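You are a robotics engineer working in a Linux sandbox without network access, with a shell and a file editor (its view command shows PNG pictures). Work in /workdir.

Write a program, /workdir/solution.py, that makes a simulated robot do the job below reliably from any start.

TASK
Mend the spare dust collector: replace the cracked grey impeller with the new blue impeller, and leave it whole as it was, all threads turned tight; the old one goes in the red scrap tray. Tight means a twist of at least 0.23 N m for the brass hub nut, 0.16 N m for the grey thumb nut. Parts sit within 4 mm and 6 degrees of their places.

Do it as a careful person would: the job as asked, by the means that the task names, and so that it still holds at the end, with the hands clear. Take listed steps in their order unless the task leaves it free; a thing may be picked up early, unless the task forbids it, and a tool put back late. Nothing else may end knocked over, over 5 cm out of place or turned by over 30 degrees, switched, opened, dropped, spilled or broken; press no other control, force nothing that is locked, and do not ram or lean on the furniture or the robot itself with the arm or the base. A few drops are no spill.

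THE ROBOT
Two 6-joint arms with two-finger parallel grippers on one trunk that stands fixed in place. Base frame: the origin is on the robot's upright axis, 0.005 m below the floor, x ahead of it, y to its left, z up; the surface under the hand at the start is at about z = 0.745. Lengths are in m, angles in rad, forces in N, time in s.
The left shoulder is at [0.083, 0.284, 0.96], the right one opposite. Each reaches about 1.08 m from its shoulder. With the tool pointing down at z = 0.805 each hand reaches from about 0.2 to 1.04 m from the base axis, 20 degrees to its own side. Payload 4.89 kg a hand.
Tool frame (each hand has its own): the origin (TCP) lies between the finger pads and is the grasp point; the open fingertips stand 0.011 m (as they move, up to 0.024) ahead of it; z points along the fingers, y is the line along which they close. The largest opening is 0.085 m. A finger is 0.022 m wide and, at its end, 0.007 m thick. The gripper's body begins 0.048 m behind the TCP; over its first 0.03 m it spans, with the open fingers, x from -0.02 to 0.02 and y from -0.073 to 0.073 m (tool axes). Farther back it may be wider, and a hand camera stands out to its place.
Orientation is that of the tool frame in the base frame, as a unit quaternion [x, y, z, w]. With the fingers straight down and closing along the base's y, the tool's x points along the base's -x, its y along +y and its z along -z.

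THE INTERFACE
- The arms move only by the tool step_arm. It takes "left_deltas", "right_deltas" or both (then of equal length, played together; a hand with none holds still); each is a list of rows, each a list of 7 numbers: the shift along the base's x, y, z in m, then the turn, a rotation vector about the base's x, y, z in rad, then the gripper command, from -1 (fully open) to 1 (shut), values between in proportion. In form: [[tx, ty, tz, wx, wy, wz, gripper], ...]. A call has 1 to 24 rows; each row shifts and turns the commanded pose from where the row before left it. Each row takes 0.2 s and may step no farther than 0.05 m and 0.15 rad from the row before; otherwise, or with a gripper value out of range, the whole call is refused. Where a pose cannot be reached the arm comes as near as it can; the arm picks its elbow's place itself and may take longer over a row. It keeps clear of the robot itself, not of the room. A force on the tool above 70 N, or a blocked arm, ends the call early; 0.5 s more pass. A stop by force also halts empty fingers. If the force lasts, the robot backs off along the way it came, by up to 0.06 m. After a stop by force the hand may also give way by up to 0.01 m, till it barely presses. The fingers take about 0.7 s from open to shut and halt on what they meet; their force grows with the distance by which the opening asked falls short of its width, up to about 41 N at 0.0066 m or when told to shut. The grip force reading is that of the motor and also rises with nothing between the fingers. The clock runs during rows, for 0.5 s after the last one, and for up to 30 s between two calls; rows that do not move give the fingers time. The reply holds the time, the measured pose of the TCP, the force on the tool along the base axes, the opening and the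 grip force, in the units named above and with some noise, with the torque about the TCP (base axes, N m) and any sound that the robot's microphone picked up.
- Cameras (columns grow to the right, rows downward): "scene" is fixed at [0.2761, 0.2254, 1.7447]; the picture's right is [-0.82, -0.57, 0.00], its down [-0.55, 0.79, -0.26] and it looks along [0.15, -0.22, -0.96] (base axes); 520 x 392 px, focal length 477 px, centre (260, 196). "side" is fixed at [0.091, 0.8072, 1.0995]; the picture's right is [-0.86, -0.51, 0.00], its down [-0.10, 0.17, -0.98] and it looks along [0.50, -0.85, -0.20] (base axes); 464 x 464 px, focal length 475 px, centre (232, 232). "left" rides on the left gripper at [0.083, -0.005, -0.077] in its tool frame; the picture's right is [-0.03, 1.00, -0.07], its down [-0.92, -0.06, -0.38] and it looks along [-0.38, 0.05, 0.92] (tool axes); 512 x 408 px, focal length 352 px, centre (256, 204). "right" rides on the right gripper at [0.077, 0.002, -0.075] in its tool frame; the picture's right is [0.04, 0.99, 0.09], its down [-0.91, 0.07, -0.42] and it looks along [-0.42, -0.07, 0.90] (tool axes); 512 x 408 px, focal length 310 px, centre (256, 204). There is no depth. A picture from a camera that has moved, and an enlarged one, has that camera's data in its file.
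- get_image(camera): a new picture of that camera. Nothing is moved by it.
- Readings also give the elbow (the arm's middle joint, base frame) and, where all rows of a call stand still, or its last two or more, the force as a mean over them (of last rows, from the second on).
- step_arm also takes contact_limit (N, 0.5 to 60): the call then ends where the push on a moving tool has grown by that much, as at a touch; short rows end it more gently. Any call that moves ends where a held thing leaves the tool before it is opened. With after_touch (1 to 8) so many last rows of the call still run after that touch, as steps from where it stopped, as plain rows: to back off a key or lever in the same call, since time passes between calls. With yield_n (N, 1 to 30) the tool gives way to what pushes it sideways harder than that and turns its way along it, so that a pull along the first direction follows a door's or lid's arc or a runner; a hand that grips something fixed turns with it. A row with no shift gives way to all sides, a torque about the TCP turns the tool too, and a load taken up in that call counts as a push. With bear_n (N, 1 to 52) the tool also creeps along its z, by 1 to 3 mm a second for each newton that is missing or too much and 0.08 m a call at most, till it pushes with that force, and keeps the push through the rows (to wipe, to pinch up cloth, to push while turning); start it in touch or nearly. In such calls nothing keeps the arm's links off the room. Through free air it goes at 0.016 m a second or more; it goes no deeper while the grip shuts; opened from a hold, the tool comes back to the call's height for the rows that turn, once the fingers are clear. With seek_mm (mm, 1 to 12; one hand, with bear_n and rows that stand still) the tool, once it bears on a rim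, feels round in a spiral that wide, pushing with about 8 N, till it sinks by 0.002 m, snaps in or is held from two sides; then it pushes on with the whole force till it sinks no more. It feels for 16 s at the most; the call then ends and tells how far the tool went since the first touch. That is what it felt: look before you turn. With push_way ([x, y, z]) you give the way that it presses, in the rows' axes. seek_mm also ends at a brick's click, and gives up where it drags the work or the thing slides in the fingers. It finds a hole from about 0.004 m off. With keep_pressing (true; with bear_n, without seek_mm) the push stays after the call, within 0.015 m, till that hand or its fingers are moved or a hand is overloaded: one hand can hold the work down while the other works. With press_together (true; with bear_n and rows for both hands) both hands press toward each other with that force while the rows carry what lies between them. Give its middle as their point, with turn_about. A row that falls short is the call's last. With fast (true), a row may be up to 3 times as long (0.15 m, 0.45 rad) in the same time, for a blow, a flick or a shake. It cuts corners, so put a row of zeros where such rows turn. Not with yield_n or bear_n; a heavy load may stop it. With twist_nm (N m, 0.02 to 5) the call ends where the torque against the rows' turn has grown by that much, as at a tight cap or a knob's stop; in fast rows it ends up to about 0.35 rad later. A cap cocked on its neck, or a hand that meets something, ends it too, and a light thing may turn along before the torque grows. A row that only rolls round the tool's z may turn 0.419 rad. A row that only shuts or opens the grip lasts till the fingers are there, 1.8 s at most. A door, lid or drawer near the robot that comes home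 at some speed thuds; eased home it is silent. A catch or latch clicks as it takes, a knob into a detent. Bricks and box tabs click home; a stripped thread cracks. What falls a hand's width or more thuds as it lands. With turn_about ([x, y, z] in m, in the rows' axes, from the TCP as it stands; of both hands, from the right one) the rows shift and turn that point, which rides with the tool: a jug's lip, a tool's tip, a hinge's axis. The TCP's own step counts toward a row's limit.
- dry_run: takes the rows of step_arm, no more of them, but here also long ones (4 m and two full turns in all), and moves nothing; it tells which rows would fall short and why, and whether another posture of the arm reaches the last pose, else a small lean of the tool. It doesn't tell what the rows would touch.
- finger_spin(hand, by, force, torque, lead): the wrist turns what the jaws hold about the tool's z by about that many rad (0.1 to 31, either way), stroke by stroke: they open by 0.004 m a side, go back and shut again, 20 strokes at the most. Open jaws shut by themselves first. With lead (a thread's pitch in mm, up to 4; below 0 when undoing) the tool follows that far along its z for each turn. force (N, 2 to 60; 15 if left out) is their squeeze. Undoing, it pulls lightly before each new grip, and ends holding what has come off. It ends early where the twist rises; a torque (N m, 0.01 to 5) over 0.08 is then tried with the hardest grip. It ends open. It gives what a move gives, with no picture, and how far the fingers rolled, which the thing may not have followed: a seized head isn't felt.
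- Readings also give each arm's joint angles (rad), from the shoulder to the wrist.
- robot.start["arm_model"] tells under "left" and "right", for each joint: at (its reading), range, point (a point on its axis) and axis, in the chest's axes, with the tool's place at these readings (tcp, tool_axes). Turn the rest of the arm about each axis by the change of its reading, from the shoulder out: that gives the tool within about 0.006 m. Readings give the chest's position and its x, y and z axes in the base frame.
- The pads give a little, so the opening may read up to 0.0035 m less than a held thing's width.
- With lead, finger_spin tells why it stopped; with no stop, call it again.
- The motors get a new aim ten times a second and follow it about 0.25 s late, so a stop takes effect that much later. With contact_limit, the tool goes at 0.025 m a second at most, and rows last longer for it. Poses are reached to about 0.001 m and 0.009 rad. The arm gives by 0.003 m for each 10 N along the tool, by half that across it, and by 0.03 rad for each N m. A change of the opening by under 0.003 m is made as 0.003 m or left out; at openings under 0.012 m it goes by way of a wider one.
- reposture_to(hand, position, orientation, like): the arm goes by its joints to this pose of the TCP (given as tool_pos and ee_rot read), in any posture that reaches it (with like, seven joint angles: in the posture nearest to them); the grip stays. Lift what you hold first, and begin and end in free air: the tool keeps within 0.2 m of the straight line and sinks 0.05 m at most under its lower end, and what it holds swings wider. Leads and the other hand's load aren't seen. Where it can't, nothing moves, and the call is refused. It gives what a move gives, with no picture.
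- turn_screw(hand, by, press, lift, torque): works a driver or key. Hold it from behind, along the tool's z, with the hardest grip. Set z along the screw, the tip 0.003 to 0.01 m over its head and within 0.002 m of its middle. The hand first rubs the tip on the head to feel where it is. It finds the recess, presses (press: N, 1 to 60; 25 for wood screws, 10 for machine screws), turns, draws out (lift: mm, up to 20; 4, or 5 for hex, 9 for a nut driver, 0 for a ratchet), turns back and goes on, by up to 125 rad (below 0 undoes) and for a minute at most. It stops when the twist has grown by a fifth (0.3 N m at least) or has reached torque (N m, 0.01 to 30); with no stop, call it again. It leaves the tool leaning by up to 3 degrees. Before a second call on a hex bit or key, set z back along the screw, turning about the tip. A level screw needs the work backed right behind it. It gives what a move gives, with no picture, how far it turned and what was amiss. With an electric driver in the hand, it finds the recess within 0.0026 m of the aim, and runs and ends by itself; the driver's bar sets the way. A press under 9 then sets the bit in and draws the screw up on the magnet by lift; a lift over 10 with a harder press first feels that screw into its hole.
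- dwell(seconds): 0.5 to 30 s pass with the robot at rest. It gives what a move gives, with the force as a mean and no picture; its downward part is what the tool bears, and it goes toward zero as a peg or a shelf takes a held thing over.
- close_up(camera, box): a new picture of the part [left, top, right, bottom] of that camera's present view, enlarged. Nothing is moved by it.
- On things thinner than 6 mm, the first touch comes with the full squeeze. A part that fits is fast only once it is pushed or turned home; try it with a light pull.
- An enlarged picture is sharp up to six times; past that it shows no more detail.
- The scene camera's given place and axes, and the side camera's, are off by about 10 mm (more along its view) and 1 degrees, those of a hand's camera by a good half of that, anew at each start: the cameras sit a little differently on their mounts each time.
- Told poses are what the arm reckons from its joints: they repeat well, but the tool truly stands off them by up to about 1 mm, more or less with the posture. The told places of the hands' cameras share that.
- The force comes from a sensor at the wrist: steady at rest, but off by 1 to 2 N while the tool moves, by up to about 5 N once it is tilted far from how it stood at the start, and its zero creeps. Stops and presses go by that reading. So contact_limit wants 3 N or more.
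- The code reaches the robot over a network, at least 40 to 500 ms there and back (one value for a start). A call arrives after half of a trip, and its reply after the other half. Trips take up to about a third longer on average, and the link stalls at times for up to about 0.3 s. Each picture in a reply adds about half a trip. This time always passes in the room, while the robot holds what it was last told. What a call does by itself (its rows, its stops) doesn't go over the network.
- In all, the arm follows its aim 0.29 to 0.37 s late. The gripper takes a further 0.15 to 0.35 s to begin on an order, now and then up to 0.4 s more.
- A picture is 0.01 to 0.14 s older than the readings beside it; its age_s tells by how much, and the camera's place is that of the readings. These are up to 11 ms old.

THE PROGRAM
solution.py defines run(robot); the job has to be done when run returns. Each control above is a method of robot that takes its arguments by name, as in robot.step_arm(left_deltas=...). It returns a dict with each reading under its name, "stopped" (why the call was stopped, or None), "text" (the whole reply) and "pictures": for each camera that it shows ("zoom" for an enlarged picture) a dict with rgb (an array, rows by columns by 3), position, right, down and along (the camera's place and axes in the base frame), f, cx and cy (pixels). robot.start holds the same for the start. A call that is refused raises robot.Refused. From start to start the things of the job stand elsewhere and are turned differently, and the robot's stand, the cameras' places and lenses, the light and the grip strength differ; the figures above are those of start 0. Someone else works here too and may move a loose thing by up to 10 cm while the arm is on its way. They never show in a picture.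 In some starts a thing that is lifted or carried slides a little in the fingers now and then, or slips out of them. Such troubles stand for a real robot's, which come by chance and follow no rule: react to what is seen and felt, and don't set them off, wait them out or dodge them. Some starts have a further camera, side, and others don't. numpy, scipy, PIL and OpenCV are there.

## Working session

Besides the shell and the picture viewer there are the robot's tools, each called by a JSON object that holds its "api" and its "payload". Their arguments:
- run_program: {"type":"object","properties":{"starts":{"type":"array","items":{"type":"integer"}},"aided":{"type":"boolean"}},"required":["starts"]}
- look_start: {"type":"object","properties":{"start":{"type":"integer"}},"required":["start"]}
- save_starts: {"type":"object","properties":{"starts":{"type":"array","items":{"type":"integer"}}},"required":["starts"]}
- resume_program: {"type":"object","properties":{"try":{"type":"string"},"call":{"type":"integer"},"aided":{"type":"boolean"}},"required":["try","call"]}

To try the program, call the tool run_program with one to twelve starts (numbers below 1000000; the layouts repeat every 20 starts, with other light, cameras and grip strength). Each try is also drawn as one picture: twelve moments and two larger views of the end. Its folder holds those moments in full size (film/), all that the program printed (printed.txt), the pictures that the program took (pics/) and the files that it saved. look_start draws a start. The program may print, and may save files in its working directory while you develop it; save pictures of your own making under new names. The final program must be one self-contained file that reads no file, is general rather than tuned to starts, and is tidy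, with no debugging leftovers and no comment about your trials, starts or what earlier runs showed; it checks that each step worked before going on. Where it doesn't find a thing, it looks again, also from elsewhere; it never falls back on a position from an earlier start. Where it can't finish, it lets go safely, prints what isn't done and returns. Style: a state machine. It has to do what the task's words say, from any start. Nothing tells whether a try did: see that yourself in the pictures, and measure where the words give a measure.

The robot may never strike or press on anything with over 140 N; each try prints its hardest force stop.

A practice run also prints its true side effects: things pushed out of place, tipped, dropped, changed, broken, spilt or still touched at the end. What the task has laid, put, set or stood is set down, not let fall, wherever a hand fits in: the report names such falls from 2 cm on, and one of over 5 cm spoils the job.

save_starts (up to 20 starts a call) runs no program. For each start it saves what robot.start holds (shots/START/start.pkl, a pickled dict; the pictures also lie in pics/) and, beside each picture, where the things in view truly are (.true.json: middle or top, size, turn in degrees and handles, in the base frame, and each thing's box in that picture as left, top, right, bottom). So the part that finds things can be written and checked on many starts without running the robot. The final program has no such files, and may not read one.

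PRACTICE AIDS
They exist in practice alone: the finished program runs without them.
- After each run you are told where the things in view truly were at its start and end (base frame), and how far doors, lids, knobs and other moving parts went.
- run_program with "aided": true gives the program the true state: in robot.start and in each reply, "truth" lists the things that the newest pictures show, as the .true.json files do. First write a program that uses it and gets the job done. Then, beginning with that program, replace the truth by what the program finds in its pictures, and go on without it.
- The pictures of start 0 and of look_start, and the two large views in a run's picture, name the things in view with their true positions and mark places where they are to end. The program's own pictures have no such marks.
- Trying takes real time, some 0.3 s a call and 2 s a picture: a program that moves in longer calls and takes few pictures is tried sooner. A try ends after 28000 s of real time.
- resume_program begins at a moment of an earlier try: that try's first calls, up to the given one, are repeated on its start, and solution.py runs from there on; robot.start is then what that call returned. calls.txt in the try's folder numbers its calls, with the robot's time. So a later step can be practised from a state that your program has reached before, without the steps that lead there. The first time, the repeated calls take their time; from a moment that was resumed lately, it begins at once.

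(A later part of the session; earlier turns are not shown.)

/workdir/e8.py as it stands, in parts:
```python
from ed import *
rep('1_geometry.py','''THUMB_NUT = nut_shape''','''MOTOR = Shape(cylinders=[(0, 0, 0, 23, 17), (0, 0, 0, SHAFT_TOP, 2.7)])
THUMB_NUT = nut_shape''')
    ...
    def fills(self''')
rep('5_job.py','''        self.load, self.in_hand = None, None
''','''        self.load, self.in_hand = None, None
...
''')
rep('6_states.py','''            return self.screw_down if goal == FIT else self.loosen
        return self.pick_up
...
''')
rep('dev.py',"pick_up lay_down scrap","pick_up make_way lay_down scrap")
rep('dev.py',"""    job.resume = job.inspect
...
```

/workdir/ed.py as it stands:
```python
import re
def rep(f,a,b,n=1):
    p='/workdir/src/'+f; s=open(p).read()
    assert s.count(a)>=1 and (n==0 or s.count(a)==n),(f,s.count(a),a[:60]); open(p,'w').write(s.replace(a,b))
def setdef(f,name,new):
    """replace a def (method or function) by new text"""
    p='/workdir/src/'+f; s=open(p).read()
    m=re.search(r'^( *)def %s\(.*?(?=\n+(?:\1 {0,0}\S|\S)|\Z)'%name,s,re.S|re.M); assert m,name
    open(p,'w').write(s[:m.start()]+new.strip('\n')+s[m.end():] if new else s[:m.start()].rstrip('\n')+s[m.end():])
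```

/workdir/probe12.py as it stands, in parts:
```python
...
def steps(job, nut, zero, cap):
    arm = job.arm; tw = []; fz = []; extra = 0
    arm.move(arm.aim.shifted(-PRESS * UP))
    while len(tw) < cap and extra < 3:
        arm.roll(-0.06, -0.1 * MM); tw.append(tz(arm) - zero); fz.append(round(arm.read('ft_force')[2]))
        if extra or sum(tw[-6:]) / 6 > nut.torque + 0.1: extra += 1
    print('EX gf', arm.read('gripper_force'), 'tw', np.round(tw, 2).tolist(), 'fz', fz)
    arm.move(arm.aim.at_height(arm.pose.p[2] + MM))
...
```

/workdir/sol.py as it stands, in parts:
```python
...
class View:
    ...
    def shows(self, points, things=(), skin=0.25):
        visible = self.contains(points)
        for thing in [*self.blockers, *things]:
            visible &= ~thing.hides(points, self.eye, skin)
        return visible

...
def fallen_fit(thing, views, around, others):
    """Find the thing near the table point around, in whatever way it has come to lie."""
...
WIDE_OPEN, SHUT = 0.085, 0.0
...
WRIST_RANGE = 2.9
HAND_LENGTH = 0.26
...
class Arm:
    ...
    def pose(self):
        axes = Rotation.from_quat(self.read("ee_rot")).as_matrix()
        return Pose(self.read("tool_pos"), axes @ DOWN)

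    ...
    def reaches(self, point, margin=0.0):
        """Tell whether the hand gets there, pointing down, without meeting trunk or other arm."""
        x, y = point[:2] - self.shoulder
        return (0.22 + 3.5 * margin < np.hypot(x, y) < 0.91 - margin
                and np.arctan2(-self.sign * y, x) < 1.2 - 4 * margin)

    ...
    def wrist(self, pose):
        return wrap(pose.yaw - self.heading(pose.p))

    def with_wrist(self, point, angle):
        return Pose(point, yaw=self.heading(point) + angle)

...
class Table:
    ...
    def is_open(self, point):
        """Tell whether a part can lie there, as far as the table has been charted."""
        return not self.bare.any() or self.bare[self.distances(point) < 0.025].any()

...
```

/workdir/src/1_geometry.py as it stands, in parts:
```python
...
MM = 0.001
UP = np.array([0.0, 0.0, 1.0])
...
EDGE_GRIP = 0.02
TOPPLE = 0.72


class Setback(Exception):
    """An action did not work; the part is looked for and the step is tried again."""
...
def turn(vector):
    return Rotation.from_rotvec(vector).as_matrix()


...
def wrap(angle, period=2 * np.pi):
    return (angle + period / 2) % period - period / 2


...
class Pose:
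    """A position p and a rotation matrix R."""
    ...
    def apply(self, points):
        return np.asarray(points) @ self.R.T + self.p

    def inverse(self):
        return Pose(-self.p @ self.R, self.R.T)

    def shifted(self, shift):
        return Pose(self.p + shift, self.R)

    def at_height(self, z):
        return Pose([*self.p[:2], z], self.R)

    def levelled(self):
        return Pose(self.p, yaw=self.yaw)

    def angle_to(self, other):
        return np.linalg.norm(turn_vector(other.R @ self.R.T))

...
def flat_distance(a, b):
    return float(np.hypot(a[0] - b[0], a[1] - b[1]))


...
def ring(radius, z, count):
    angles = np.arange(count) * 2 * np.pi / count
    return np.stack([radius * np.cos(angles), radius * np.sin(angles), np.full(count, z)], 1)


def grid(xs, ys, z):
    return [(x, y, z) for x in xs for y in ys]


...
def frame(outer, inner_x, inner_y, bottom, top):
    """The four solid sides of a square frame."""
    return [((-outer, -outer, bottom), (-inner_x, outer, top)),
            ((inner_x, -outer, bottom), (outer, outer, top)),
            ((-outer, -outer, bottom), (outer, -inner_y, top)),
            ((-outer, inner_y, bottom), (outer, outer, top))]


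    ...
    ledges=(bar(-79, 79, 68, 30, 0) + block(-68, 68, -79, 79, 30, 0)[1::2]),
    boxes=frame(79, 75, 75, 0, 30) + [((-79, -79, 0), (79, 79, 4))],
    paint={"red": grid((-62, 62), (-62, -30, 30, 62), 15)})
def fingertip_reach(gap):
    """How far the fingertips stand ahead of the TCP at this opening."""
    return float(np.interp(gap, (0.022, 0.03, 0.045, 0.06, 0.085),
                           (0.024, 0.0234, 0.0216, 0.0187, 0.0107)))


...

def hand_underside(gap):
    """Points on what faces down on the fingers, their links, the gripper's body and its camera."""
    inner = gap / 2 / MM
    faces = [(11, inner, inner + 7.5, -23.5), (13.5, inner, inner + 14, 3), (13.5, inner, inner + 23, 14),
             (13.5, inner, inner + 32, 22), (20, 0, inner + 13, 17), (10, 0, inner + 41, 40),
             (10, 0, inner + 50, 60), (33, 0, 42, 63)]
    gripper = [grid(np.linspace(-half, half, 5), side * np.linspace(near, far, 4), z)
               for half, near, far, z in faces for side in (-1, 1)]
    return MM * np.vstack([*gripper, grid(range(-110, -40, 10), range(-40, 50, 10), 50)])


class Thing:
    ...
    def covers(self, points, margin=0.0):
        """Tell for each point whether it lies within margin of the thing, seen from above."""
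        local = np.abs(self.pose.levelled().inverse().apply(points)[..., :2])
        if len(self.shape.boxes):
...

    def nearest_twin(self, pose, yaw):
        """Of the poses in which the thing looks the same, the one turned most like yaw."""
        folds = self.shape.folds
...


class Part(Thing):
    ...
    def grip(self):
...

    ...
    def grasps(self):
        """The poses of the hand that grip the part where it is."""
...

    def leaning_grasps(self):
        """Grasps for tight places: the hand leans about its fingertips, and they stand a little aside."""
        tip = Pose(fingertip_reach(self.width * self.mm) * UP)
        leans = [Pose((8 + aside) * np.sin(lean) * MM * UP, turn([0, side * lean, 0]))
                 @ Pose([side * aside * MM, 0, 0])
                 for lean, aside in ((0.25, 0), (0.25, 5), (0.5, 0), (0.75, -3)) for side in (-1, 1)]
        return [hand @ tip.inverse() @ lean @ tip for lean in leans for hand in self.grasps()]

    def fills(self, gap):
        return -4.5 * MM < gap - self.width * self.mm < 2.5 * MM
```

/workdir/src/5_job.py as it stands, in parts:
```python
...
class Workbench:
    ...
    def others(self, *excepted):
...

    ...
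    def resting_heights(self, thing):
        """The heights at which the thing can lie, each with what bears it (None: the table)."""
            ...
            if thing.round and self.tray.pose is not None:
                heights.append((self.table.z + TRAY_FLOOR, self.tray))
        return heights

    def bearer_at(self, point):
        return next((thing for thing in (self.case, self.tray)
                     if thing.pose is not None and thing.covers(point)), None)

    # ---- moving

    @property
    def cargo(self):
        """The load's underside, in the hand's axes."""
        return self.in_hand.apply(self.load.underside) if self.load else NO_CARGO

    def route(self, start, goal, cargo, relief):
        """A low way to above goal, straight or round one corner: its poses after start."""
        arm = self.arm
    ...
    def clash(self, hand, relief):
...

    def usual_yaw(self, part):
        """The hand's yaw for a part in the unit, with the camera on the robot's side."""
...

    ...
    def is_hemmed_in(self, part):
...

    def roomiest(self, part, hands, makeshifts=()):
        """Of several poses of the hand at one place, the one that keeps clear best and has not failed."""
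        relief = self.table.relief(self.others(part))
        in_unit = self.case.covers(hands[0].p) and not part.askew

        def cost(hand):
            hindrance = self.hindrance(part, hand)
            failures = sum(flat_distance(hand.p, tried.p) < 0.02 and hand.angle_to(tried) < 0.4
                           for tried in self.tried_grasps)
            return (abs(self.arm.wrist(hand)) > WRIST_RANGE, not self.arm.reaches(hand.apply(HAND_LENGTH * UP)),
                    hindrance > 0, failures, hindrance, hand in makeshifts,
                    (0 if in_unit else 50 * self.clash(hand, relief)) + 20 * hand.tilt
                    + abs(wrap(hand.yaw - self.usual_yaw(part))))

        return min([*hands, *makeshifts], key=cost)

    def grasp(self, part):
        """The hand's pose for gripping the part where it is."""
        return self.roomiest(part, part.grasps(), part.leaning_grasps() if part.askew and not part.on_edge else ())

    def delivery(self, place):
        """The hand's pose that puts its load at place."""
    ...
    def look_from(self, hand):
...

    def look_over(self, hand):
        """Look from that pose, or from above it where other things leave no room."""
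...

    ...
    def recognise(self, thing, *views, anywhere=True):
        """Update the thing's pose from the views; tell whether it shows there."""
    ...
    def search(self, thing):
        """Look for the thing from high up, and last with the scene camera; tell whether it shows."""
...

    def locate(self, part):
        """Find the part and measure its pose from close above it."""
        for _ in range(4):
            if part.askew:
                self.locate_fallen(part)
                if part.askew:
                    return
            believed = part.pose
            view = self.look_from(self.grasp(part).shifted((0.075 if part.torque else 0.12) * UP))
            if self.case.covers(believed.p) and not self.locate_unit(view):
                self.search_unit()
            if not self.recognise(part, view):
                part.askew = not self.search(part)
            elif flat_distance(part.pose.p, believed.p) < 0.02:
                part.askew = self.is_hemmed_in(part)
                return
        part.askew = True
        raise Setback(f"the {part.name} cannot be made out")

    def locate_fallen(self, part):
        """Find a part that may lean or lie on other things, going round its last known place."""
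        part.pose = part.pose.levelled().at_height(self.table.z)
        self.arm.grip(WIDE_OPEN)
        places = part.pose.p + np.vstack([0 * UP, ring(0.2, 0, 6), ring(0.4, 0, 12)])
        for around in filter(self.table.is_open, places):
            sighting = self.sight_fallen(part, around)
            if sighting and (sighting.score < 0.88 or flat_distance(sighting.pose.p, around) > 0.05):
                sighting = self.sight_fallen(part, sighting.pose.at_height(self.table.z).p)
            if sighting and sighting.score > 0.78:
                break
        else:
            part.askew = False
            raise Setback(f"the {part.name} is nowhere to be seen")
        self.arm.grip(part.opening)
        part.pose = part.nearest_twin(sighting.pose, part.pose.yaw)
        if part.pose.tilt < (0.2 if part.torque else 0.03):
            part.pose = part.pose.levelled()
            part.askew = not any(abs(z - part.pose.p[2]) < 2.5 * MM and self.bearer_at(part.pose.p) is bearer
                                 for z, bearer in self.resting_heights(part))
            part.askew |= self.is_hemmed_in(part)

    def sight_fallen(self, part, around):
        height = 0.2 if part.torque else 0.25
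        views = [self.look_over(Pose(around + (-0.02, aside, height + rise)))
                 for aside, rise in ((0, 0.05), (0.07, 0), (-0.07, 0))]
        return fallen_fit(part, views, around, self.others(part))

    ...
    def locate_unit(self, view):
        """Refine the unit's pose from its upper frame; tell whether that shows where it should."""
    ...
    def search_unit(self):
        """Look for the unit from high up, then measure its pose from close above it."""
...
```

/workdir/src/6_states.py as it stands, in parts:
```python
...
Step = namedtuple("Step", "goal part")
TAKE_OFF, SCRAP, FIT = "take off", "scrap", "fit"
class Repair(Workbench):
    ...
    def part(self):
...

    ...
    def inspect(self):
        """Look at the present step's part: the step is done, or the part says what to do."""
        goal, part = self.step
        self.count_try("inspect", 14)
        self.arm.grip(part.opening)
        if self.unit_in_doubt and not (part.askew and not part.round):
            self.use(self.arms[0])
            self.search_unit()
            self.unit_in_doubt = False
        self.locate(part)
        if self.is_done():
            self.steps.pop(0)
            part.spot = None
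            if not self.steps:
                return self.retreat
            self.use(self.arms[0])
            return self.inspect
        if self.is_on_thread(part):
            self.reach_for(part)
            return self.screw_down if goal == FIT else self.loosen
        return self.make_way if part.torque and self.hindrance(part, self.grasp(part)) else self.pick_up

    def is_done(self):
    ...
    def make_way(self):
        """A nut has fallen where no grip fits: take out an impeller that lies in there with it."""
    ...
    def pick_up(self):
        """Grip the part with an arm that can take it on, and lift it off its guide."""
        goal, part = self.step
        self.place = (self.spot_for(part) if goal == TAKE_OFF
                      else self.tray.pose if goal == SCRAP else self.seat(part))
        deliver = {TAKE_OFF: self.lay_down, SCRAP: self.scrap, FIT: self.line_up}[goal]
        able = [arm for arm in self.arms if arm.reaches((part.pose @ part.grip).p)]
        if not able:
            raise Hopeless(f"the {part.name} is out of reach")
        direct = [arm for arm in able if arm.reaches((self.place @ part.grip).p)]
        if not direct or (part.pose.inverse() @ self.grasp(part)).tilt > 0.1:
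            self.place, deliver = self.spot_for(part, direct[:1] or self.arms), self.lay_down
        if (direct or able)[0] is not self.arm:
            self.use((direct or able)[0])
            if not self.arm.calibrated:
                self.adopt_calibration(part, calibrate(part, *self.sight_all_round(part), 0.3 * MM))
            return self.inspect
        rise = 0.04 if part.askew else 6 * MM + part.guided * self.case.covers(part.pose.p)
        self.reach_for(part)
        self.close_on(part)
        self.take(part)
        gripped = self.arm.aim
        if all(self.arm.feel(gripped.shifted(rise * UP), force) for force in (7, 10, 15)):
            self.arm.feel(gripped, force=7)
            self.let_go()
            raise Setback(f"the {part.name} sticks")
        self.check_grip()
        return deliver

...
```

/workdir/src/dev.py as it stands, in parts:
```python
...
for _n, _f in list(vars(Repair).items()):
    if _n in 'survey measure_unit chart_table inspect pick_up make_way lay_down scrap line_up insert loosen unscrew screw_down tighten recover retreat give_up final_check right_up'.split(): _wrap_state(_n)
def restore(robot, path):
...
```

View /workdir/v/m.png

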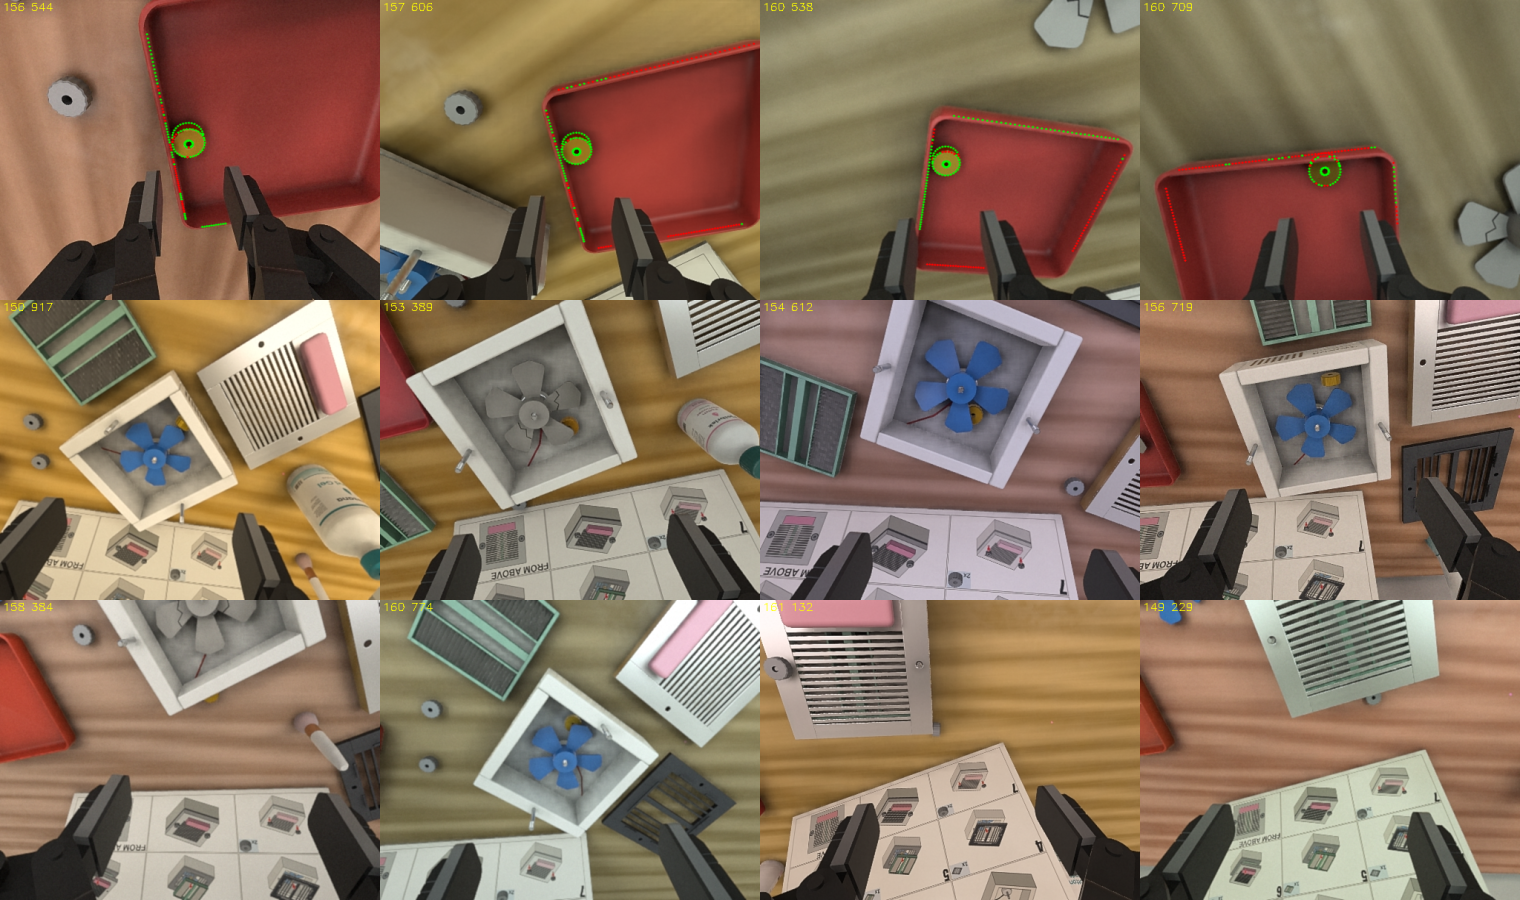

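```bash
cd /workdir && cat > e9.py <<'E'
from ed import *
rep('1_geometry.py','boxes=frame(79, 75, 75, 0, 30)','boxes=frame(83, 76, 76, 0, 30)')
setdef('1_geometry.py','hand_underside','''def hand_underside(gap):
    """Points on what faces down on the closing fingers, their links, the gripper's body and its camera."""
    inner = gap / 2 / MM
    faces = [(11, inner - 5, inner + 7.5, -23.5), (13.5, inner, inner + 14, 3),
             (13.5, inner, inner + 23, 14), (13.5, inner, inner + 32, 22), (20, 0, inner + 13, 17),
             (10, 0, inner + 41, 40), (10, 0, inner + 50, 60), (32, 0, 42, 63)]
    gripper = [grid(np.linspace(-half, half, 5), side * np.linspace(near, far, 4), z)
               for half, near, far, z in faces for side in (-1, 1)]
    return MM * np.vstack([*gripper, grid(range(-110, -40, 10), range(-40, 50, 10), 50)])
''')
setdef('1_geometry.py','leaning_grasps','''    def makeshift_grasps(self, lean, aside):
        """Grasps for a tight place: the hand leans about its fingertips, which stand so many mm aside."""
        tip = Pose(fingertip_reach(self.width * self.mm) * UP)
        rise = (8 + aside) * np.sin(lean) * MM * UP
        return [hand @ tip.inverse() @ Pose(rise, turn([0, side * lean, 0])) @ tip.shifted((side * aside * MM, 0, 0))
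                for hand in self.grasps() for side in (-1, 1)]
''')
rep('1_geometry.py','return -4.5 * MM < gap - self.width * self.mm < 2.5 * MM','return -4.5 * MM < gap - self.width * self.mm < 1.8 * MM')
rep('1_geometry.py','TOPPLE = 0.72\n','TOPPLE = 0.72\nMAKESHIFTS = ((0.25, 0), (0, 4), (0.5, 0), (0.25, 4), (0.75, -3))\n')
setdef('5_job.py','roomiest','''    def roomiest(self, part, *choices):
        """The pose of the hand that keeps clear best and has not failed; from the first choice that serves."""
        arm, relief = self.arm, self.table.relief(self.others(part))
        in_unit = self.case.covers(choices[0][0].p) and not part.askew

        def cost(offer):
            rank, hand = offer
            hindrance = self.hindrance(part, hand)
            failures = sum(flat_distance(hand.p, tried.p) < 0.02 and hand.angle_to(tried) < 0.3
                           for tried in self.tried_grasps)
            return (abs(arm.wrist(hand)) > WRIST_RANGE, not arm.reaches(hand.apply(HAND_LENGTH * UP), 0.015),
                    failures + 2.5 * (hindrance > 0), hindrance, rank,
                    (0 if in_unit else 50 * self.clash(hand, relief)) + abs(wrap(hand.yaw - self.usual_yaw(part))))

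        return min(((rank, hand) for rank, hands in enumerate(choices) for hand in hands), key=cost)[1]
''')
setdef('5_job.py','grasp','''    def grasp(self, part):
        """The hand's pose for gripping the part where it is."""
        makeshifts = MAKESHIFTS if part.askew and not part.on_edge else ()
        return self.roomiest(part, part.grasps(), *itertools.starmap(part.makeshift_grasps, makeshifts))
''')
setdef('5_job.py','locate','''    def locate(self, part):
        """Find the part and measure its pose from close above it; tell whether that worked."""
        for _ in range(4):
            if part.askew and not self.locate_fallen(part):
                part.askew = False
                return False
            if part.askew:
                return True
            believed = part.pose
            view = self.look_from(self.grasp(part).shifted((0.075 if part.torque else 0.12) * UP))
            if self.case.covers(believed.p) and not self.locate_unit(view):
                self.search_unit()
            if not self.recognise(part, view):
                part.askew = not self.search(part)
            elif flat_distance(part.pose.p, believed.p) < 0.02:
                part.askew = self.is_hemmed_in(part)
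                return True
        part.askew = True
        return False
''')
setdef('5_job.py','locate_fallen','''    def locate_fallen(self, part):
        """Find a part that may lean or lie on other things; tell whether it shows.

        The hand looks at its last known place, for a nut behind each wall of the unit, then all around.
        """
        part.pose = part.pose.levelled().at_height(self.table.z)
        self.arm.grip(WIDE_OPEN)
        places = [Pose(part.pose.p + way) for way in np.vstack([0 * UP, ring(0.2, 0, 6), ring(0.4, 0, 12)])]
        if part.torque:
            places[1:1] = [self.case.pose @ Pose(yaw=k * np.pi / 2) @ Pose([-0.04, 0, 0]) for k in range(4)]
        for place in places:
            sighting = self.table.is_open(place.p) and self.sight_fallen(part, place)
            if sighting and (sighting.score < 0.88 or flat_distance(sighting.pose.p, place.p) > 0.05):
                sighting = self.sight_fallen(part, Pose(sighting.pose.p, place.R).at_height(self.table.z))
            if sighting and sighting.score > 0.78 and self.is_borne(part, sighting.pose):
                break
        else:
            return False
        self.arm.grip(part.opening)
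        part.pose = part.nearest_twin(sighting.pose, part.pose.yaw)
        if part.pose.tilt < (0.45 if part.torque else 0.03):
            part.pose = part.pose.levelled()
            part.askew = self.is_hemmed_in(part) or not any(
                abs(z - part.pose.p[2]) < 2.5 * MM and self.bearer_at(part.pose.p) is bearer
                for z, bearer in self.resting_heights(part))
        return True
''')
setdef('5_job.py','sight_fallen','''    def sight_fallen(self, part, place):
        above = self.arm.with_wrist(place.p + (0.2 if part.torque else 0.25) * UP,
                                    np.clip(self.arm.wrist(place), -2.5, 2.5))
        views = [self.look_over(above @ Pose([-0.02, aside, rise]))
                 for aside, rise in ((0, 0.05), (0.07, 0), (-0.07, 0))]
        return fallen_fit(part, views, place.p, self.others(part))
''')
rep('5_job.py','''    # ---- moving
''','''    def is_borne(self, part, pose):
        """Tell whether the part could rest in that pose, on the table or on a thing that lies there."""
        lowest = min(pose.apply(part.underside + z * UP)[:, 2].min() for z in (0, part.height))
        tops = [thing.top for thing in self.others(part) if thing.covers(pose.p, part.radius)]
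        return self.table.z - 7 * MM < lowest < max(tops, default=self.table.z) + 7 * MM

    # ---- moving
''')
rep('6_states.py','''        self.locate(part)
''','''        if not self.locate(part):
            self.make_way(margin=0.15)
            raise Setback(f"the {part.name} cannot be made out")
''')
rep('6_states.py','''        return self.make_way if part.torque and self.hindrance(part, self.grasp(part)) else self.pick_up
''','''        if self.hindrance(part, self.grasp(part)) and self.make_way(margin=0):
            return self.inspect
        return self.pick_up
''')
setdef('6_states.py','make_way','''    def make_way(self, margin):
        """Plan to take out an impeller under which the hub nut may have fallen; tell whether there is one."""
        nut = self.hub_nut
        for impeller, goal in ((self.new_impeller, FIT), (self.old_impeller, SCRAP)):
            bearer = self.bearer_at(impeller.pose.p)
            if self.part is nut and bearer and bearer.covers(nut.pose.p, margin) and not nut.threaded:
                self.steps[:0] = [Step(TAKE_OFF, impeller), Step(TAKE_OFF, nut), Step(goal, impeller)]
                nut.askew = True
                return True
        return False
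''')
rep('6_states.py','if not direct or (part.pose.inverse() @ self.grasp(part)).tilt > 0.1:','if not direct or part.askew:')
rep('dev.py',"pick_up make_way lay_down scrap","pick_up lay_down scrap")
E
python3 e9.py; grep -n "is_on_thread\|self.load = None\|self.take(" src/*.py
```

```text
src/5_job.py:43:    def is_on_thread(self, part):
src/5_job.py:147:        return (bool(part.torque) and not self.is_on_thread(part)
src/5_job.py:472:        self.load = None
src/6_states.py:129:        if self.is_on_thread(part):
src/6_states.py:141:            return part.tight and self.is_on_thread(part) if part.torque else self.is_seated(part)
src/6_states.py:182:        self.take(part)
src/6_states.py:317:                self.take(nut)
src/6_states.py:321:                self.load = None
src/6_states.py:333:            self.load = None
```

```bash
cd /workdir && wc -l src/*.py && cat src/5_job.py
```

```text
  417 src/1_geometry.py
  363 src/2_vision.py
  173 src/3_arm.py
   86 src/4_table.py
  477 src/5_job.py
  411 src/6_states.py
  133 src/dev.py
 2060 total
# --------------------------------------------------------------------------- workbench

class Workbench:
    """What is known of the things on the table, and the moves that find and handle them."""

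    def __init__(self, robot):
        self.robot = robot
        self.arms = [Arm(robot, "left"), Arm(robot, "right")]
        self.table = Table(NOMINAL_TABLE_Z)
        self.case, self.tray = Thing("case", CASE), Thing("scrap tray", TRAY)
        self.thumb_nuts = [
            Part(f"{which} thumb nut", THUMB_NUT, (x, 94.3), STUD_TOP, (0, 3.2, 0), 22.2, 11, 0.16)
            for which, x in (("first", -STUD_X), ("second", STUD_X))]
        self.grille = Part("grille", GRILLE, (0, 74.2), STUD_TOP, (PAD_Y, 22, 0), 29, 20)
        self.filter = Part("filter", FILTER, (0, 74), 78, (0, 8, np.pi / 2), 9.3, 4.7)
        self.guard = Part("fan guard", GUARD, (0, 65.6), STUD_TOP, (0, 1.2, np.pi / 2), 9.3, 9)
        self.hub_nut = Part("hub nut", HUB_NUT, (0, 43.3), SHAFT_TOP, (0, 3.2, np.pi / 4), 22, 11, 0.23)
        self.old_impeller, self.new_impeller = [
            Part(name, shape, (0, 23), SHAFT_TOP, (0, 11.5, np.pi / 4), 31.7, 11)
            for name, shape in (("cracked impeller", OLD_IMPELLER), ("blue impeller", NEW_IMPELLER))]
        self.covers = [*self.thumb_nuts, self.grille, self.filter, self.guard, self.hub_nut]
        self.parts = [*self.covers, self.old_impeller, self.new_impeller]
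        self.load, self.in_hand = None, None
        self.tried_grasps = []

    # ---- where things are

    def others(self, *excepted):
        return [thing for thing in (self.case, self.tray, *self.parts)
                if thing.pose is not None and thing not in excepted]

    def seat(self, part):
        return self.case.pose @ part.seat

    def is_seated(self, part):
        if part.pose is None or part.askew or part is self.load:
            return False
        error = self.seat(part).inverse() @ part.nearest_twin(part.pose, self.case.pose.yaw)
        return (np.hypot(*error.p[:2]) < 2.5 * MM and abs(error.p[2]) < 2 * MM and error.tilt < 0.04
                and (part.round or abs(error.yaw) < 0.06))

    def is_on_thread(self, part):
        return part.torque and not part.askew and flat_distance(part.pose.p, self.seat(part).p) < 5 * MM

    def resting_heights(self, thing):
        """The heights at which the thing can lie, each with what bears it (None: the table)."""
        heights = [(self.table.z, None)]
        if thing in self.parts:
            seat_z = self.seat(thing).p[2]
            rise = np.clip(thing.pose.p[2] - seat_z, 0, THREAD_LENGTH) if thing.torque else 0
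            heights.append((seat_z + rise, self.case))
            if thing.round and self.tray.pose is not None:
                heights.append((self.table.z + TRAY_FLOOR, self.tray))
        return heights

    def bearer_at(self, point):
        return next((thing for thing in (self.case, self.tray)
                     if thing.pose is not None and thing.covers(point)), None)

    def is_borne(self, part, pose):
        """Tell whether the part could rest in that pose, on the table or on a thing that lies there."""
        lowest = min(pose.apply(part.underside + z * UP)[:, 2].min() for z in (0, part.height))
        tops = [thing.top for thing in self.others(part) if thing.covers(pose.p, part.radius)]
        return self.table.z - 7 * MM < lowest < max(tops, default=self.table.z) + 7 * MM

    # ---- moving

    @property
    def cargo(self):
        """The load's underside, in the hand's axes."""
        return self.in_hand.apply(self.load.underside) if self.load else NO_CARGO

    def route(self, start, goal, cargo, relief):
        """A low way to above goal, straight or round one corner: its poses after start."""
        arm = self.arm

        def height(*corners):
            points = [arm.outline(pose.at_height(0), cargo) for a, b in zip(corners, corners[1:])
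                      for pose in arm.path(a, b, 0.015, 0.2)]
            return self.table.depth(np.vstack(points), relief).max() + 0.015

        start, goal = start.at_height(0), goal.at_height(0)
        z, way = height(start, goal), [goal]
        if len(cargo) and z > max(self.case.top + 0.07, height(start, start), height(goal, goal)) + 0.02:
            straight = arm.path(start, goal)
            for aside in np.vstack([ring(0.07, 0, 6), ring(0.14, 0, 8), ring(0.22, 0, 10)]):
                corner = straight[len(straight) // 2].shifted(aside)
                lower = height(start, corner, goal)
                if lower < z - 0.015 and arm.reaches_easily(corner.p):
                    z, way = lower, [corner, goal]
        return [pose.at_height(z) for pose in way]

    def cross(self, goal):
        """Go up, and across to above goal."""
        arm = self.arm
        if flat_distance(arm.aim.p, goal.p) > 0.012 or arm.aim.angle_to(goal) > 0.2:
            *corners, end = self.route(arm.aim, goal, self.cargo, self.table.relief(self.others(self.load)))
            z = max(end.p[2], min(arm.aim.p[2], goal.p[2]))
            if z > arm.aim.p[2] + MM:
                arm.move(arm.aim.at_height(z))
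            if not self.load:
                arm.roll_to(arm.wrist(goal))
            for corner in corners:
                arm.move(corner.at_height(z))
            arm.move(goal.at_height(max(z, goal.p[2])))

    def lower(self, goal):
        """Go down to goal; by feel from the height at which something may be in the way."""
        arm = self.arm
        relief = np.maximum(self.table.relief(self.others(self.load)), self.table.z + LOOSE_THINGS_HEIGHT)
        drop = arm.aim.p[2] - goal.p[2]
        risky = min(self.table.depth(arm.outline(goal, self.cargo), relief).max() + 0.005, drop)
        if risky < 2 * MM:
            arm.move(goal, pause=1)
            return
        if drop > risky + 0.01:
            arm.move(goal.shifted((arm.aim.p - goal.p) * risky / drop))
        if arm.feel(goal, force=5, stride=5 * MM, pause=1):
            raise Setback("the hand met something on its way down")

    def travel(self, goal):
        self.cross(goal)
        self.lower(goal)

    def rest(self, arm):
        z = self.table.z + OVERVIEW
        arm.move(arm.aim.at_height(z))
        arm.move(Pose([0.32, 0.68 * arm.sign, z]))

    def clash(self, hand, relief):
        return float(self.table.depth(self.arm.outline(hand), relief).clip(0, None).sum())

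    def usual_yaw(self, part):
        """The hand's yaw for a part in the unit, with the camera on the robot's side."""
        return wrap(self.case.pose.yaw + part.grip.yaw, np.pi / 2 if part.round else np.pi)

    def hindrance(self, part, hand):
        """How much of the hand would meet other things on its way to gripping the part in that pose."""
        points = hand.apply(hand_underside(part.opening))
        points[:, 2] = points[:, 2].clip(points[:, 2].min() + 4.5 * MM, None)
        motor = Thing("motor", MOTOR, self.case.pose, self.case.scale)
        return sum(thing.screen().hides(points, hand.apply(10 * UP), skin=-1).sum()
                   for thing in (motor, *self.others(part)) if flat_distance(thing.pose.p, hand.p) < 0.28)

    def is_hemmed_in(self, part):
        return (bool(part.torque) and not self.is_on_thread(part)
                and all(self.hindrance(part, hand) for hand in part.grasps()))

    def roomiest(self, part, *choices):
        """The pose of the hand that keeps clear best and has not failed; from the first choice that serves."""
        arm, relief = self.arm, self.table.relief(self.others(part))
        in_unit = self.case.covers(choices[0][0].p) and not part.askew

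        def cost(offer):
            rank, hand = offer
            hindrance = self.hindrance(part, hand)
            failures = sum(flat_distance(hand.p, tried.p) < 0.02 and hand.angle_to(tried) < 0.3
                           for tried in self.tried_grasps)
            return (abs(arm.wrist(hand)) > WRIST_RANGE, not arm.reaches(hand.apply(HAND_LENGTH * UP), 0.015),
                    failures + 2.5 * (hindrance > 0), hindrance, rank,
                    (0 if in_unit else 50 * self.clash(hand, relief)) + abs(wrap(hand.yaw - self.usual_yaw(part))))

        return min(((rank, hand) for rank, hands in enumerate(choices) for hand in hands), key=cost)[1]

    def grasp(self, part):
        """The hand's pose for gripping the part where it is."""
        makeshifts = MAKESHIFTS if part.askew and not part.on_edge else ()
        return self.roomiest(part, part.grasps(), *itertools.starmap(part.makeshift_grasps, makeshifts))

    def delivery(self, place):
        """The hand's pose that puts its load at place."""
        turns = self.load.turns if self.load.round else [Pose()]
        return self.roomiest(self.load, [place @ turned @ self.in_hand.inverse() for turned in turns])

    def choose_spot(self, part, arms, margins=(0.035, 0.022, 0.012), toward=0 * UP, turned=0.0):
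        """A roomy place for the part, a short, low way from the unit and in the arms' reach; or None."""
        things = self.others(part) + [Thing(other.name, other.shape, other.spot, other.scale)
                                      for other in self.parts if other.spot and other is not part]
        relief = self.table.relief(things)
        start = Pose((self.seat(part) @ part.grip).p, yaw=self.usual_yaw(part))
        cargo = (start.inverse() @ self.seat(part)).apply(part.underside)
        shortlist = []
        for margin in margins:
            offers = []
            for spot in self.table.free_spots(part, self.case.pose.yaw + turned, things, margin):
                hand = Pose((spot @ part.grip).p, yaw=start.yaw + turned)
                if all(arm.reaches_easily(hand.p) for arm in arms):
                    cramped = self.clash(hand, relief) - margin
                    offers.append((flat_distance(spot.p, self.case.pose.p + toward) + 10 * cramped, spot, hand))
            for cost, spot, hand in sorted(offers, key=lambda offer: offer[0])[:400:20]:
                shortlist.append((cost + 3 * self.route(start, hand, cargo, relief)[0].p[2], spot))
        return min(shortlist, key=lambda offer: offer[0])[1] if shortlist else None

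    def spot_for(self, part, arms=()):
        """The part's place on the table; a new one where something else has come to lie there."""
        if part.spot:
            laid = Thing(part.name, part.shape, part.spot, part.scale)
            cells = self.table.cells[laid.covers(self.table.cells, 0.01)]
            if not any(thing.covers(cells).any() for thing in self.others(part)):
                return part.spot
        part.spot = self.choose_spot(part, arms or [self.arm])
        if not part.spot:
            raise Hopeless(f"there is no room on the table for the {part.name}")
        return part.spot

    def plan_spots(self):
        """Reserve a place for each part that comes off; packed to one side where room is short."""
        needs = [(part, [self.arm]) for part in sorted(self.covers, key=lambda part: -part.radius)]
        if not self.arm.reaches_easily(self.tray.pose.p):
            needs.insert(0, (self.old_impeller, self.arms))
        tight = itertools.product([(0.012,)], ring(0.6, 0, 8), (0, -wrap(self.case.pose.yaw, np.pi / 2)))
        for packing in [(), *tight]:
            for part in self.parts:
                part.spot = None
            for part, arms in needs:
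                part.spot = self.choose_spot(part, arms, *packing)
            if all(part.spot for part, _ in needs):
                return
        raise Hopeless("there is no room on the table for the parts")

    # ---- looking

    def scene_view(self):
        return View(self.robot.get_image(camera="scene")["pictures"]["scene"], np.zeros(6))

    def look_from(self, hand):
        self.travel(Pose(self.arm.within_reach(hand.p), yaw=hand.yaw))
        if self.load:
            self.load.pose = self.arm.pose @ self.in_hand
        return self.arm.look()

    def look_over(self, hand):
        """Look from that pose, or from above it where other things leave no room."""
        hand = Pose(self.arm.within_reach(hand.p), yaw=hand.yaw)
        relief = self.table.relief(self.others(self.load), overhang=0 if self.load else 0.08)
        depth = self.table.depth(self.arm.outline(hand, self.cargo), relief).max()
        return self.look_from(hand.shifted(max(depth + 0.015, 0) * UP))

    def pose_beside(self, hand, offset):
        """The hand's pose over the unit, shifted by offset and swung round to where it can stay low."""
        arm, relief = self.arm, self.table.relief(self.others(self.load))

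        def cost(pose):
            ways = [self.route(a, b, self.cargo, relief) for a, b in ((arm.aim, pose), (pose, hand))]
            return (not arm.reaches_easily(pose.p) or abs(arm.wrist(pose)) > WRIST_RANGE,
                    max(pose.p[2], *(way[0].p[2] for way in ways)) + 0.01 * abs(wrap(pose.yaw - hand.yaw)))

        return min((self.case.pose @ Pose(yaw=angle) @ self.case.pose.inverse() @ hand.shifted(offset)
                    for angle in np.linspace(-2.8, 2.8, 15)), key=cost)

    def overviews(self, around):
        """Views from high above a point and from places about it."""
        for offset in ((0, 0), (-0.22, 0), (-0.18, 0.3), (-0.18, -0.3), (0.05, 0.3), (0.05, -0.3)):
            yield self.look_from(Pose([*around[:2] + offset, self.table.z + OVERVIEW]))

    def sightings(self, thing, view, anywhere):
        """Where the thing may lie in the view: at its believed place, or else level anywhere."""
        others = [other.screen() for other in self.others(thing)]
        heights = self.resting_heights(thing)

        def rests(point, bearer):
            return thing not in self.parts or self.bearer_at(point) is bearer

        starts = [thing.pose] if thing.askew else [
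            thing.pose.levelled().at_height(z) for z, bearer in heights
            if thing.pose and rests(thing.pose.p, bearer)]
        found = [fit(thing, [view], start, LYING, others, 4 * MM) for start in starts]
        if anywhere and not any(sighting.sure for sighting in found):
            strays = [fit(thing, [view], start, LYING, others) for z, bearer in heights
                      for start in candidates(thing, view, z)
                      if rests(start.p, bearer) and self.table.is_open(start.p)]
            found += [s for s in strays if thing.shape.folds or shows_bore(thing, s.pose, view)]
        return apart_from_twins([sighting for sighting in found if sighting.good], thing, self.others(thing))

    def recognise(self, thing, *views, anywhere=True):
        """Update the thing's pose from the views; tell whether it shows there."""
        def merit(sighting):
            return sighting.score - min(flat_distance(sighting.pose.p, (thing.pose or sighting.pose).p), 0.15)

        found = [sighting for view in views for sighting in self.sightings(thing, view, anywhere)]
        if found:
            pose = max(found, key=merit).pose
            thing.pose = thing.nearest_twin(pose, (thing.pose or pose).yaw)
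        return bool(found)

    def search(self, thing):
        """Look for the thing from high up, and last with the scene camera; tell whether it shows."""
        if any(self.recognise(thing, view) for view in self.overviews(thing.pose.p)):
            return True
        self.rest(self.arm)
        return self.recognise(thing, self.scene_view())

    def locate(self, part):
        """Find the part and measure its pose from close above it; tell whether that worked."""
        for _ in range(4):
            if part.askew and not self.locate_fallen(part):
                part.askew = False
                return False
            if part.askew:
                return True
            believed = part.pose
            view = self.look_from(self.grasp(part).shifted((0.075 if part.torque else 0.12) * UP))
            if self.case.covers(believed.p) and not self.locate_unit(view):
                self.search_unit()
            if not self.recognise(part, view):
                part.askew = not self.search(part)
            elif flat_distance(part.pose.p, believed.p) < 0.02:
                part.askew = self.is_hemmed_in(part)
                return True
        part.askew = True
        return False

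    def locate_fallen(self, part):
        """Find a part that may lean or lie on other things; tell whether it shows.

        The hand looks at its last known place, for a nut behind each wall of the unit, then all around.
        """
        part.pose = part.pose.levelled().at_height(self.table.z)
        self.arm.grip(WIDE_OPEN)
        places = [Pose(part.pose.p + way) for way in np.vstack([0 * UP, ring(0.2, 0, 6), ring(0.4, 0, 12)])]
        if part.torque:
            places[1:1] = [self.case.pose @ Pose(yaw=k * np.pi / 2) @ Pose([-0.04, 0, 0]) for k in range(4)]
        for place in places:
            sighting = self.table.is_open(place.p) and self.sight_fallen(part, place)
            if sighting and (sighting.score < 0.88 or flat_distance(sighting.pose.p, place.p) > 0.05):
                sighting = self.sight_fallen(part, Pose(sighting.pose.p, place.R).at_height(self.table.z))
            if sighting and sighting.score > 0.78 and self.is_borne(part, sighting.pose):
                break
        else:
            return False
        self.arm.grip(part.opening)
        part.pose = part.nearest_twin(sighting.pose, part.pose.yaw)
        if part.pose.tilt < (0.45 if part.torque else 0.03):
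            part.pose = part.pose.levelled()
            part.askew = self.is_hemmed_in(part) or not any(
                abs(z - part.pose.p[2]) < 2.5 * MM and self.bearer_at(part.pose.p) is bearer
                for z, bearer in self.resting_heights(part))
        return True

    def sight_fallen(self, part, place):
        above = self.arm.with_wrist(place.p + (0.2 if part.torque else 0.25) * UP,
                                    np.clip(self.arm.wrist(place), -2.5, 2.5))
        views = [self.look_over(above @ Pose([-0.02, aside, rise]))
                 for aside, rise in ((0, 0.05), (0.07, 0), (-0.07, 0))]
        return fallen_fit(part, views, place.p, self.others(part))

    def unit_things(self):
        return [self.case] + [part for part in self.others(self.case, self.tray, self.load)
                              if self.case.covers(part.pose.p) and not part.askew
                              and part.pose.p[2] > self.table.z + 0.01]

    def shift_unit(self, plate, pose):
        """Move the case, and all that sits in it, so that this plate comes to pose."""
        motion = (pose @ plate.pose.inverse()).levelled()
        for thing in self.unit_things():
            thing.pose = motion @ thing.pose

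    def locate_unit(self, view):
        """Refine the unit's pose from its upper frame; tell whether that shows where it should."""
        plate = next(filter(self.is_seated, (self.grille, self.guard)), self.case)
        others = [thing.screen() for thing in self.others(plate)]
        sighting = fit(plate, [view], plate.pose, LYING, others, 5 * MM)
        support = sighting.support * min(1.0, sighting.share / 0.1) - 0.18 * (sighting.paint < 0.5)
        if support > 0.62:
            self.shift_unit(plate, sighting.pose)
        return support > 0.5 and flat_distance(sighting.pose.p, plate.pose.p) < 1.5 * MM

    def search_unit(self):
        """Look for the unit from high up, then measure its pose from close above it."""
        top = next(filter(self.is_seated, (self.grille, self.filter, self.guard)), self.case)
        for view in self.overviews(self.case.pose.p):
            starts = [top.nearest_twin(start, top.pose.yaw)
                      for start in candidates(top, view, top.pose.p[2], top.pose.p, 0.3)]
            sighting = best_fit(top, [view], [top.pose, *starts], LYING, self.others(*self.unit_things()))
            if sighting and sighting.sure:
                self.shift_unit(top, sighting.pose)
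                self.locate_unit(self.look_from(Pose(self.case.pose.p + 0.22 * UP)))
                return

    def locate_load(self, view):
        """Measure how the load sits in the fingers: as it was gripped, lower, or tipped."""
        part, hand = self.load, self.arm.pose
        held = hand @ self.in_hand
        lower = [held.shifted(-slide * UP) for slide in MM * np.arange(0, 10, 3)]
        tipped = [hand @ Pose(R=turn([0, angle, 0])) @ hand.inverse() @ pose
                  for pose in lower[:3] for angle in (-0.24, -0.12, 0, 0.12, 0.24)]
        guesses = [(lower, SLID_NUT)] if part.torque else [([held], LYING), (lower, LEVEL), (tipped, ANY_POSE)]
        best = None
        for starts, spread in guesses:
            if not best or best.score < 0.88:
                sighting = best_fit(part, [view], starts, spread)
                if sighting and (not best or sighting.score > best.score + 0.12):
                    best = sighting
        if not best:
            raise Setback(f"the {part.name} has shifted in the fingers")
        part.pose = Pose(best.pose.p, hand.R) if part.torque else best.pose
        self.in_hand = hand.inverse() @ part.pose

    def measure_tray(self, views):
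        """Find the tray in one of the views, then take its pose and size from above it."""
        for rough in filter(None, (find_tray(view, self.table.z) for view in views)):
            view = self.look_from(Pose(rough.p + (-0.05, 0, OVERVIEW)))
            start = find_tray(view, self.table.z) or rough
            sighting = max((fit(Thing(self.tray.name, TRAY, scale=scale), [view], start, ANY_SIZE, reach=6 * MM)
                            for scale in (1.07, 1.01, 0.95)), key=lambda s: s.score)
            if sighting.good:
                self.tray.pose, self.tray.scale = sighting.pose, sighting.scale
                return
        raise Setback("the tray is nowhere to be seen")

    def sight_all_round(self, thing):
        """Views of a thing from six sides, and where each of them shows it."""
        views, sightings = [], []
        size = 0.5 + thing.radius / 0.25
        for wrist, aside, height in ((0, 0, 0.27), (0, 0.08, 0.23), (0, -0.08, 0.23),
                                     (-1.7, 0, 0.16), (1.7, 0, 0.16), (0, 0, 0.13)):
            above = self.arm.with_wrist(thing.pose.p + (thing.height + height * size) * UP, wrist)
            view = self.look_from(above @ Pose([0, aside * size, 0]))
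            sighting = rough_fit(thing, view)
            if sighting:
                sighting = sighting._replace(pose=thing.nearest_twin(sighting.pose, thing.pose.yaw))
                thing.pose = sighting.pose.levelled().at_height(thing.pose.p[2])
                views.append(view)
                sightings.append(sighting)
        if len(views) < 5:
            raise Setback(f"the hand camera does not make out the {thing.name}")
        return views, sightings

    def adopt_calibration(self, thing, result):
        if result.support < 0.75:
            raise Setback(f"the views of the {thing.name} do not agree")
        thing.pose, self.arm.mount, self.arm.calibrated = result.pose, result.mount, True

    # ---- handling

    def reach_for(self, part):
        """Bring the open fingers around the part, with a last look on the way down."""
        arm = self.arm
        arm.grip(part.opening)
        believed, hand = part.pose, self.grasp(part)
        self.tried_grasps.append(hand)
        self.travel(hand @ Pose(0.05 * UP))
        seen = self.recognise(part, arm.look(), anywhere=False)
        if not (seen or part.askew) or flat_distance(believed.p, part.pose.p) > 4 * MM:
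            raise Setback(f"the {part.name} is no longer where it was")
        hand = part.pose @ believed.inverse() @ hand
        entry = part.full_height - part.grip.p[2] + 0.028 + 0.008 * part.askew
        self.lower(hand @ Pose(entry * UP))
        arm.correct(0.6 * MM)
        if arm.feel(hand) and arm.pose.p[2] > hand.p[2] + (5 if part.askew else 2.5) * MM:
            raise Setback(f"the fingers met something above the {part.name}")
        if part.round and not part.askew:
            arm.settle(hand.at_height(max(hand.p[2], arm.aim.p[2])), 0.45 * MM)

    def close_on(self, part):
        self.arm.grip(SHUT)
        if not part.fills(self.arm.gap):
            raise Setback(f"the fingers did not close on the {part.name}")
        self.tried_grasps.clear()

    def take(self, part):
        """Count the part as held; a nut taken on edge is to be set down leaning, so it topples flat."""
        self.load, self.in_hand = part, self.arm.pose.inverse() @ part.pose
        part.askew = part.on_edge
        if part.on_edge:
            self.in_hand = Pose(-EDGE_GRIP * UP, turn([0, -TOPPLE, 0])) @ Pose(-part.radius * UP)

    def let_go(self):
        self.load.pose = self.arm.pose @ self.in_hand
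        self.arm.grip(self.load.opening)
        self.load = None

    def load_height(self):
        return (self.arm.pose @ self.in_hand).p[2]
```

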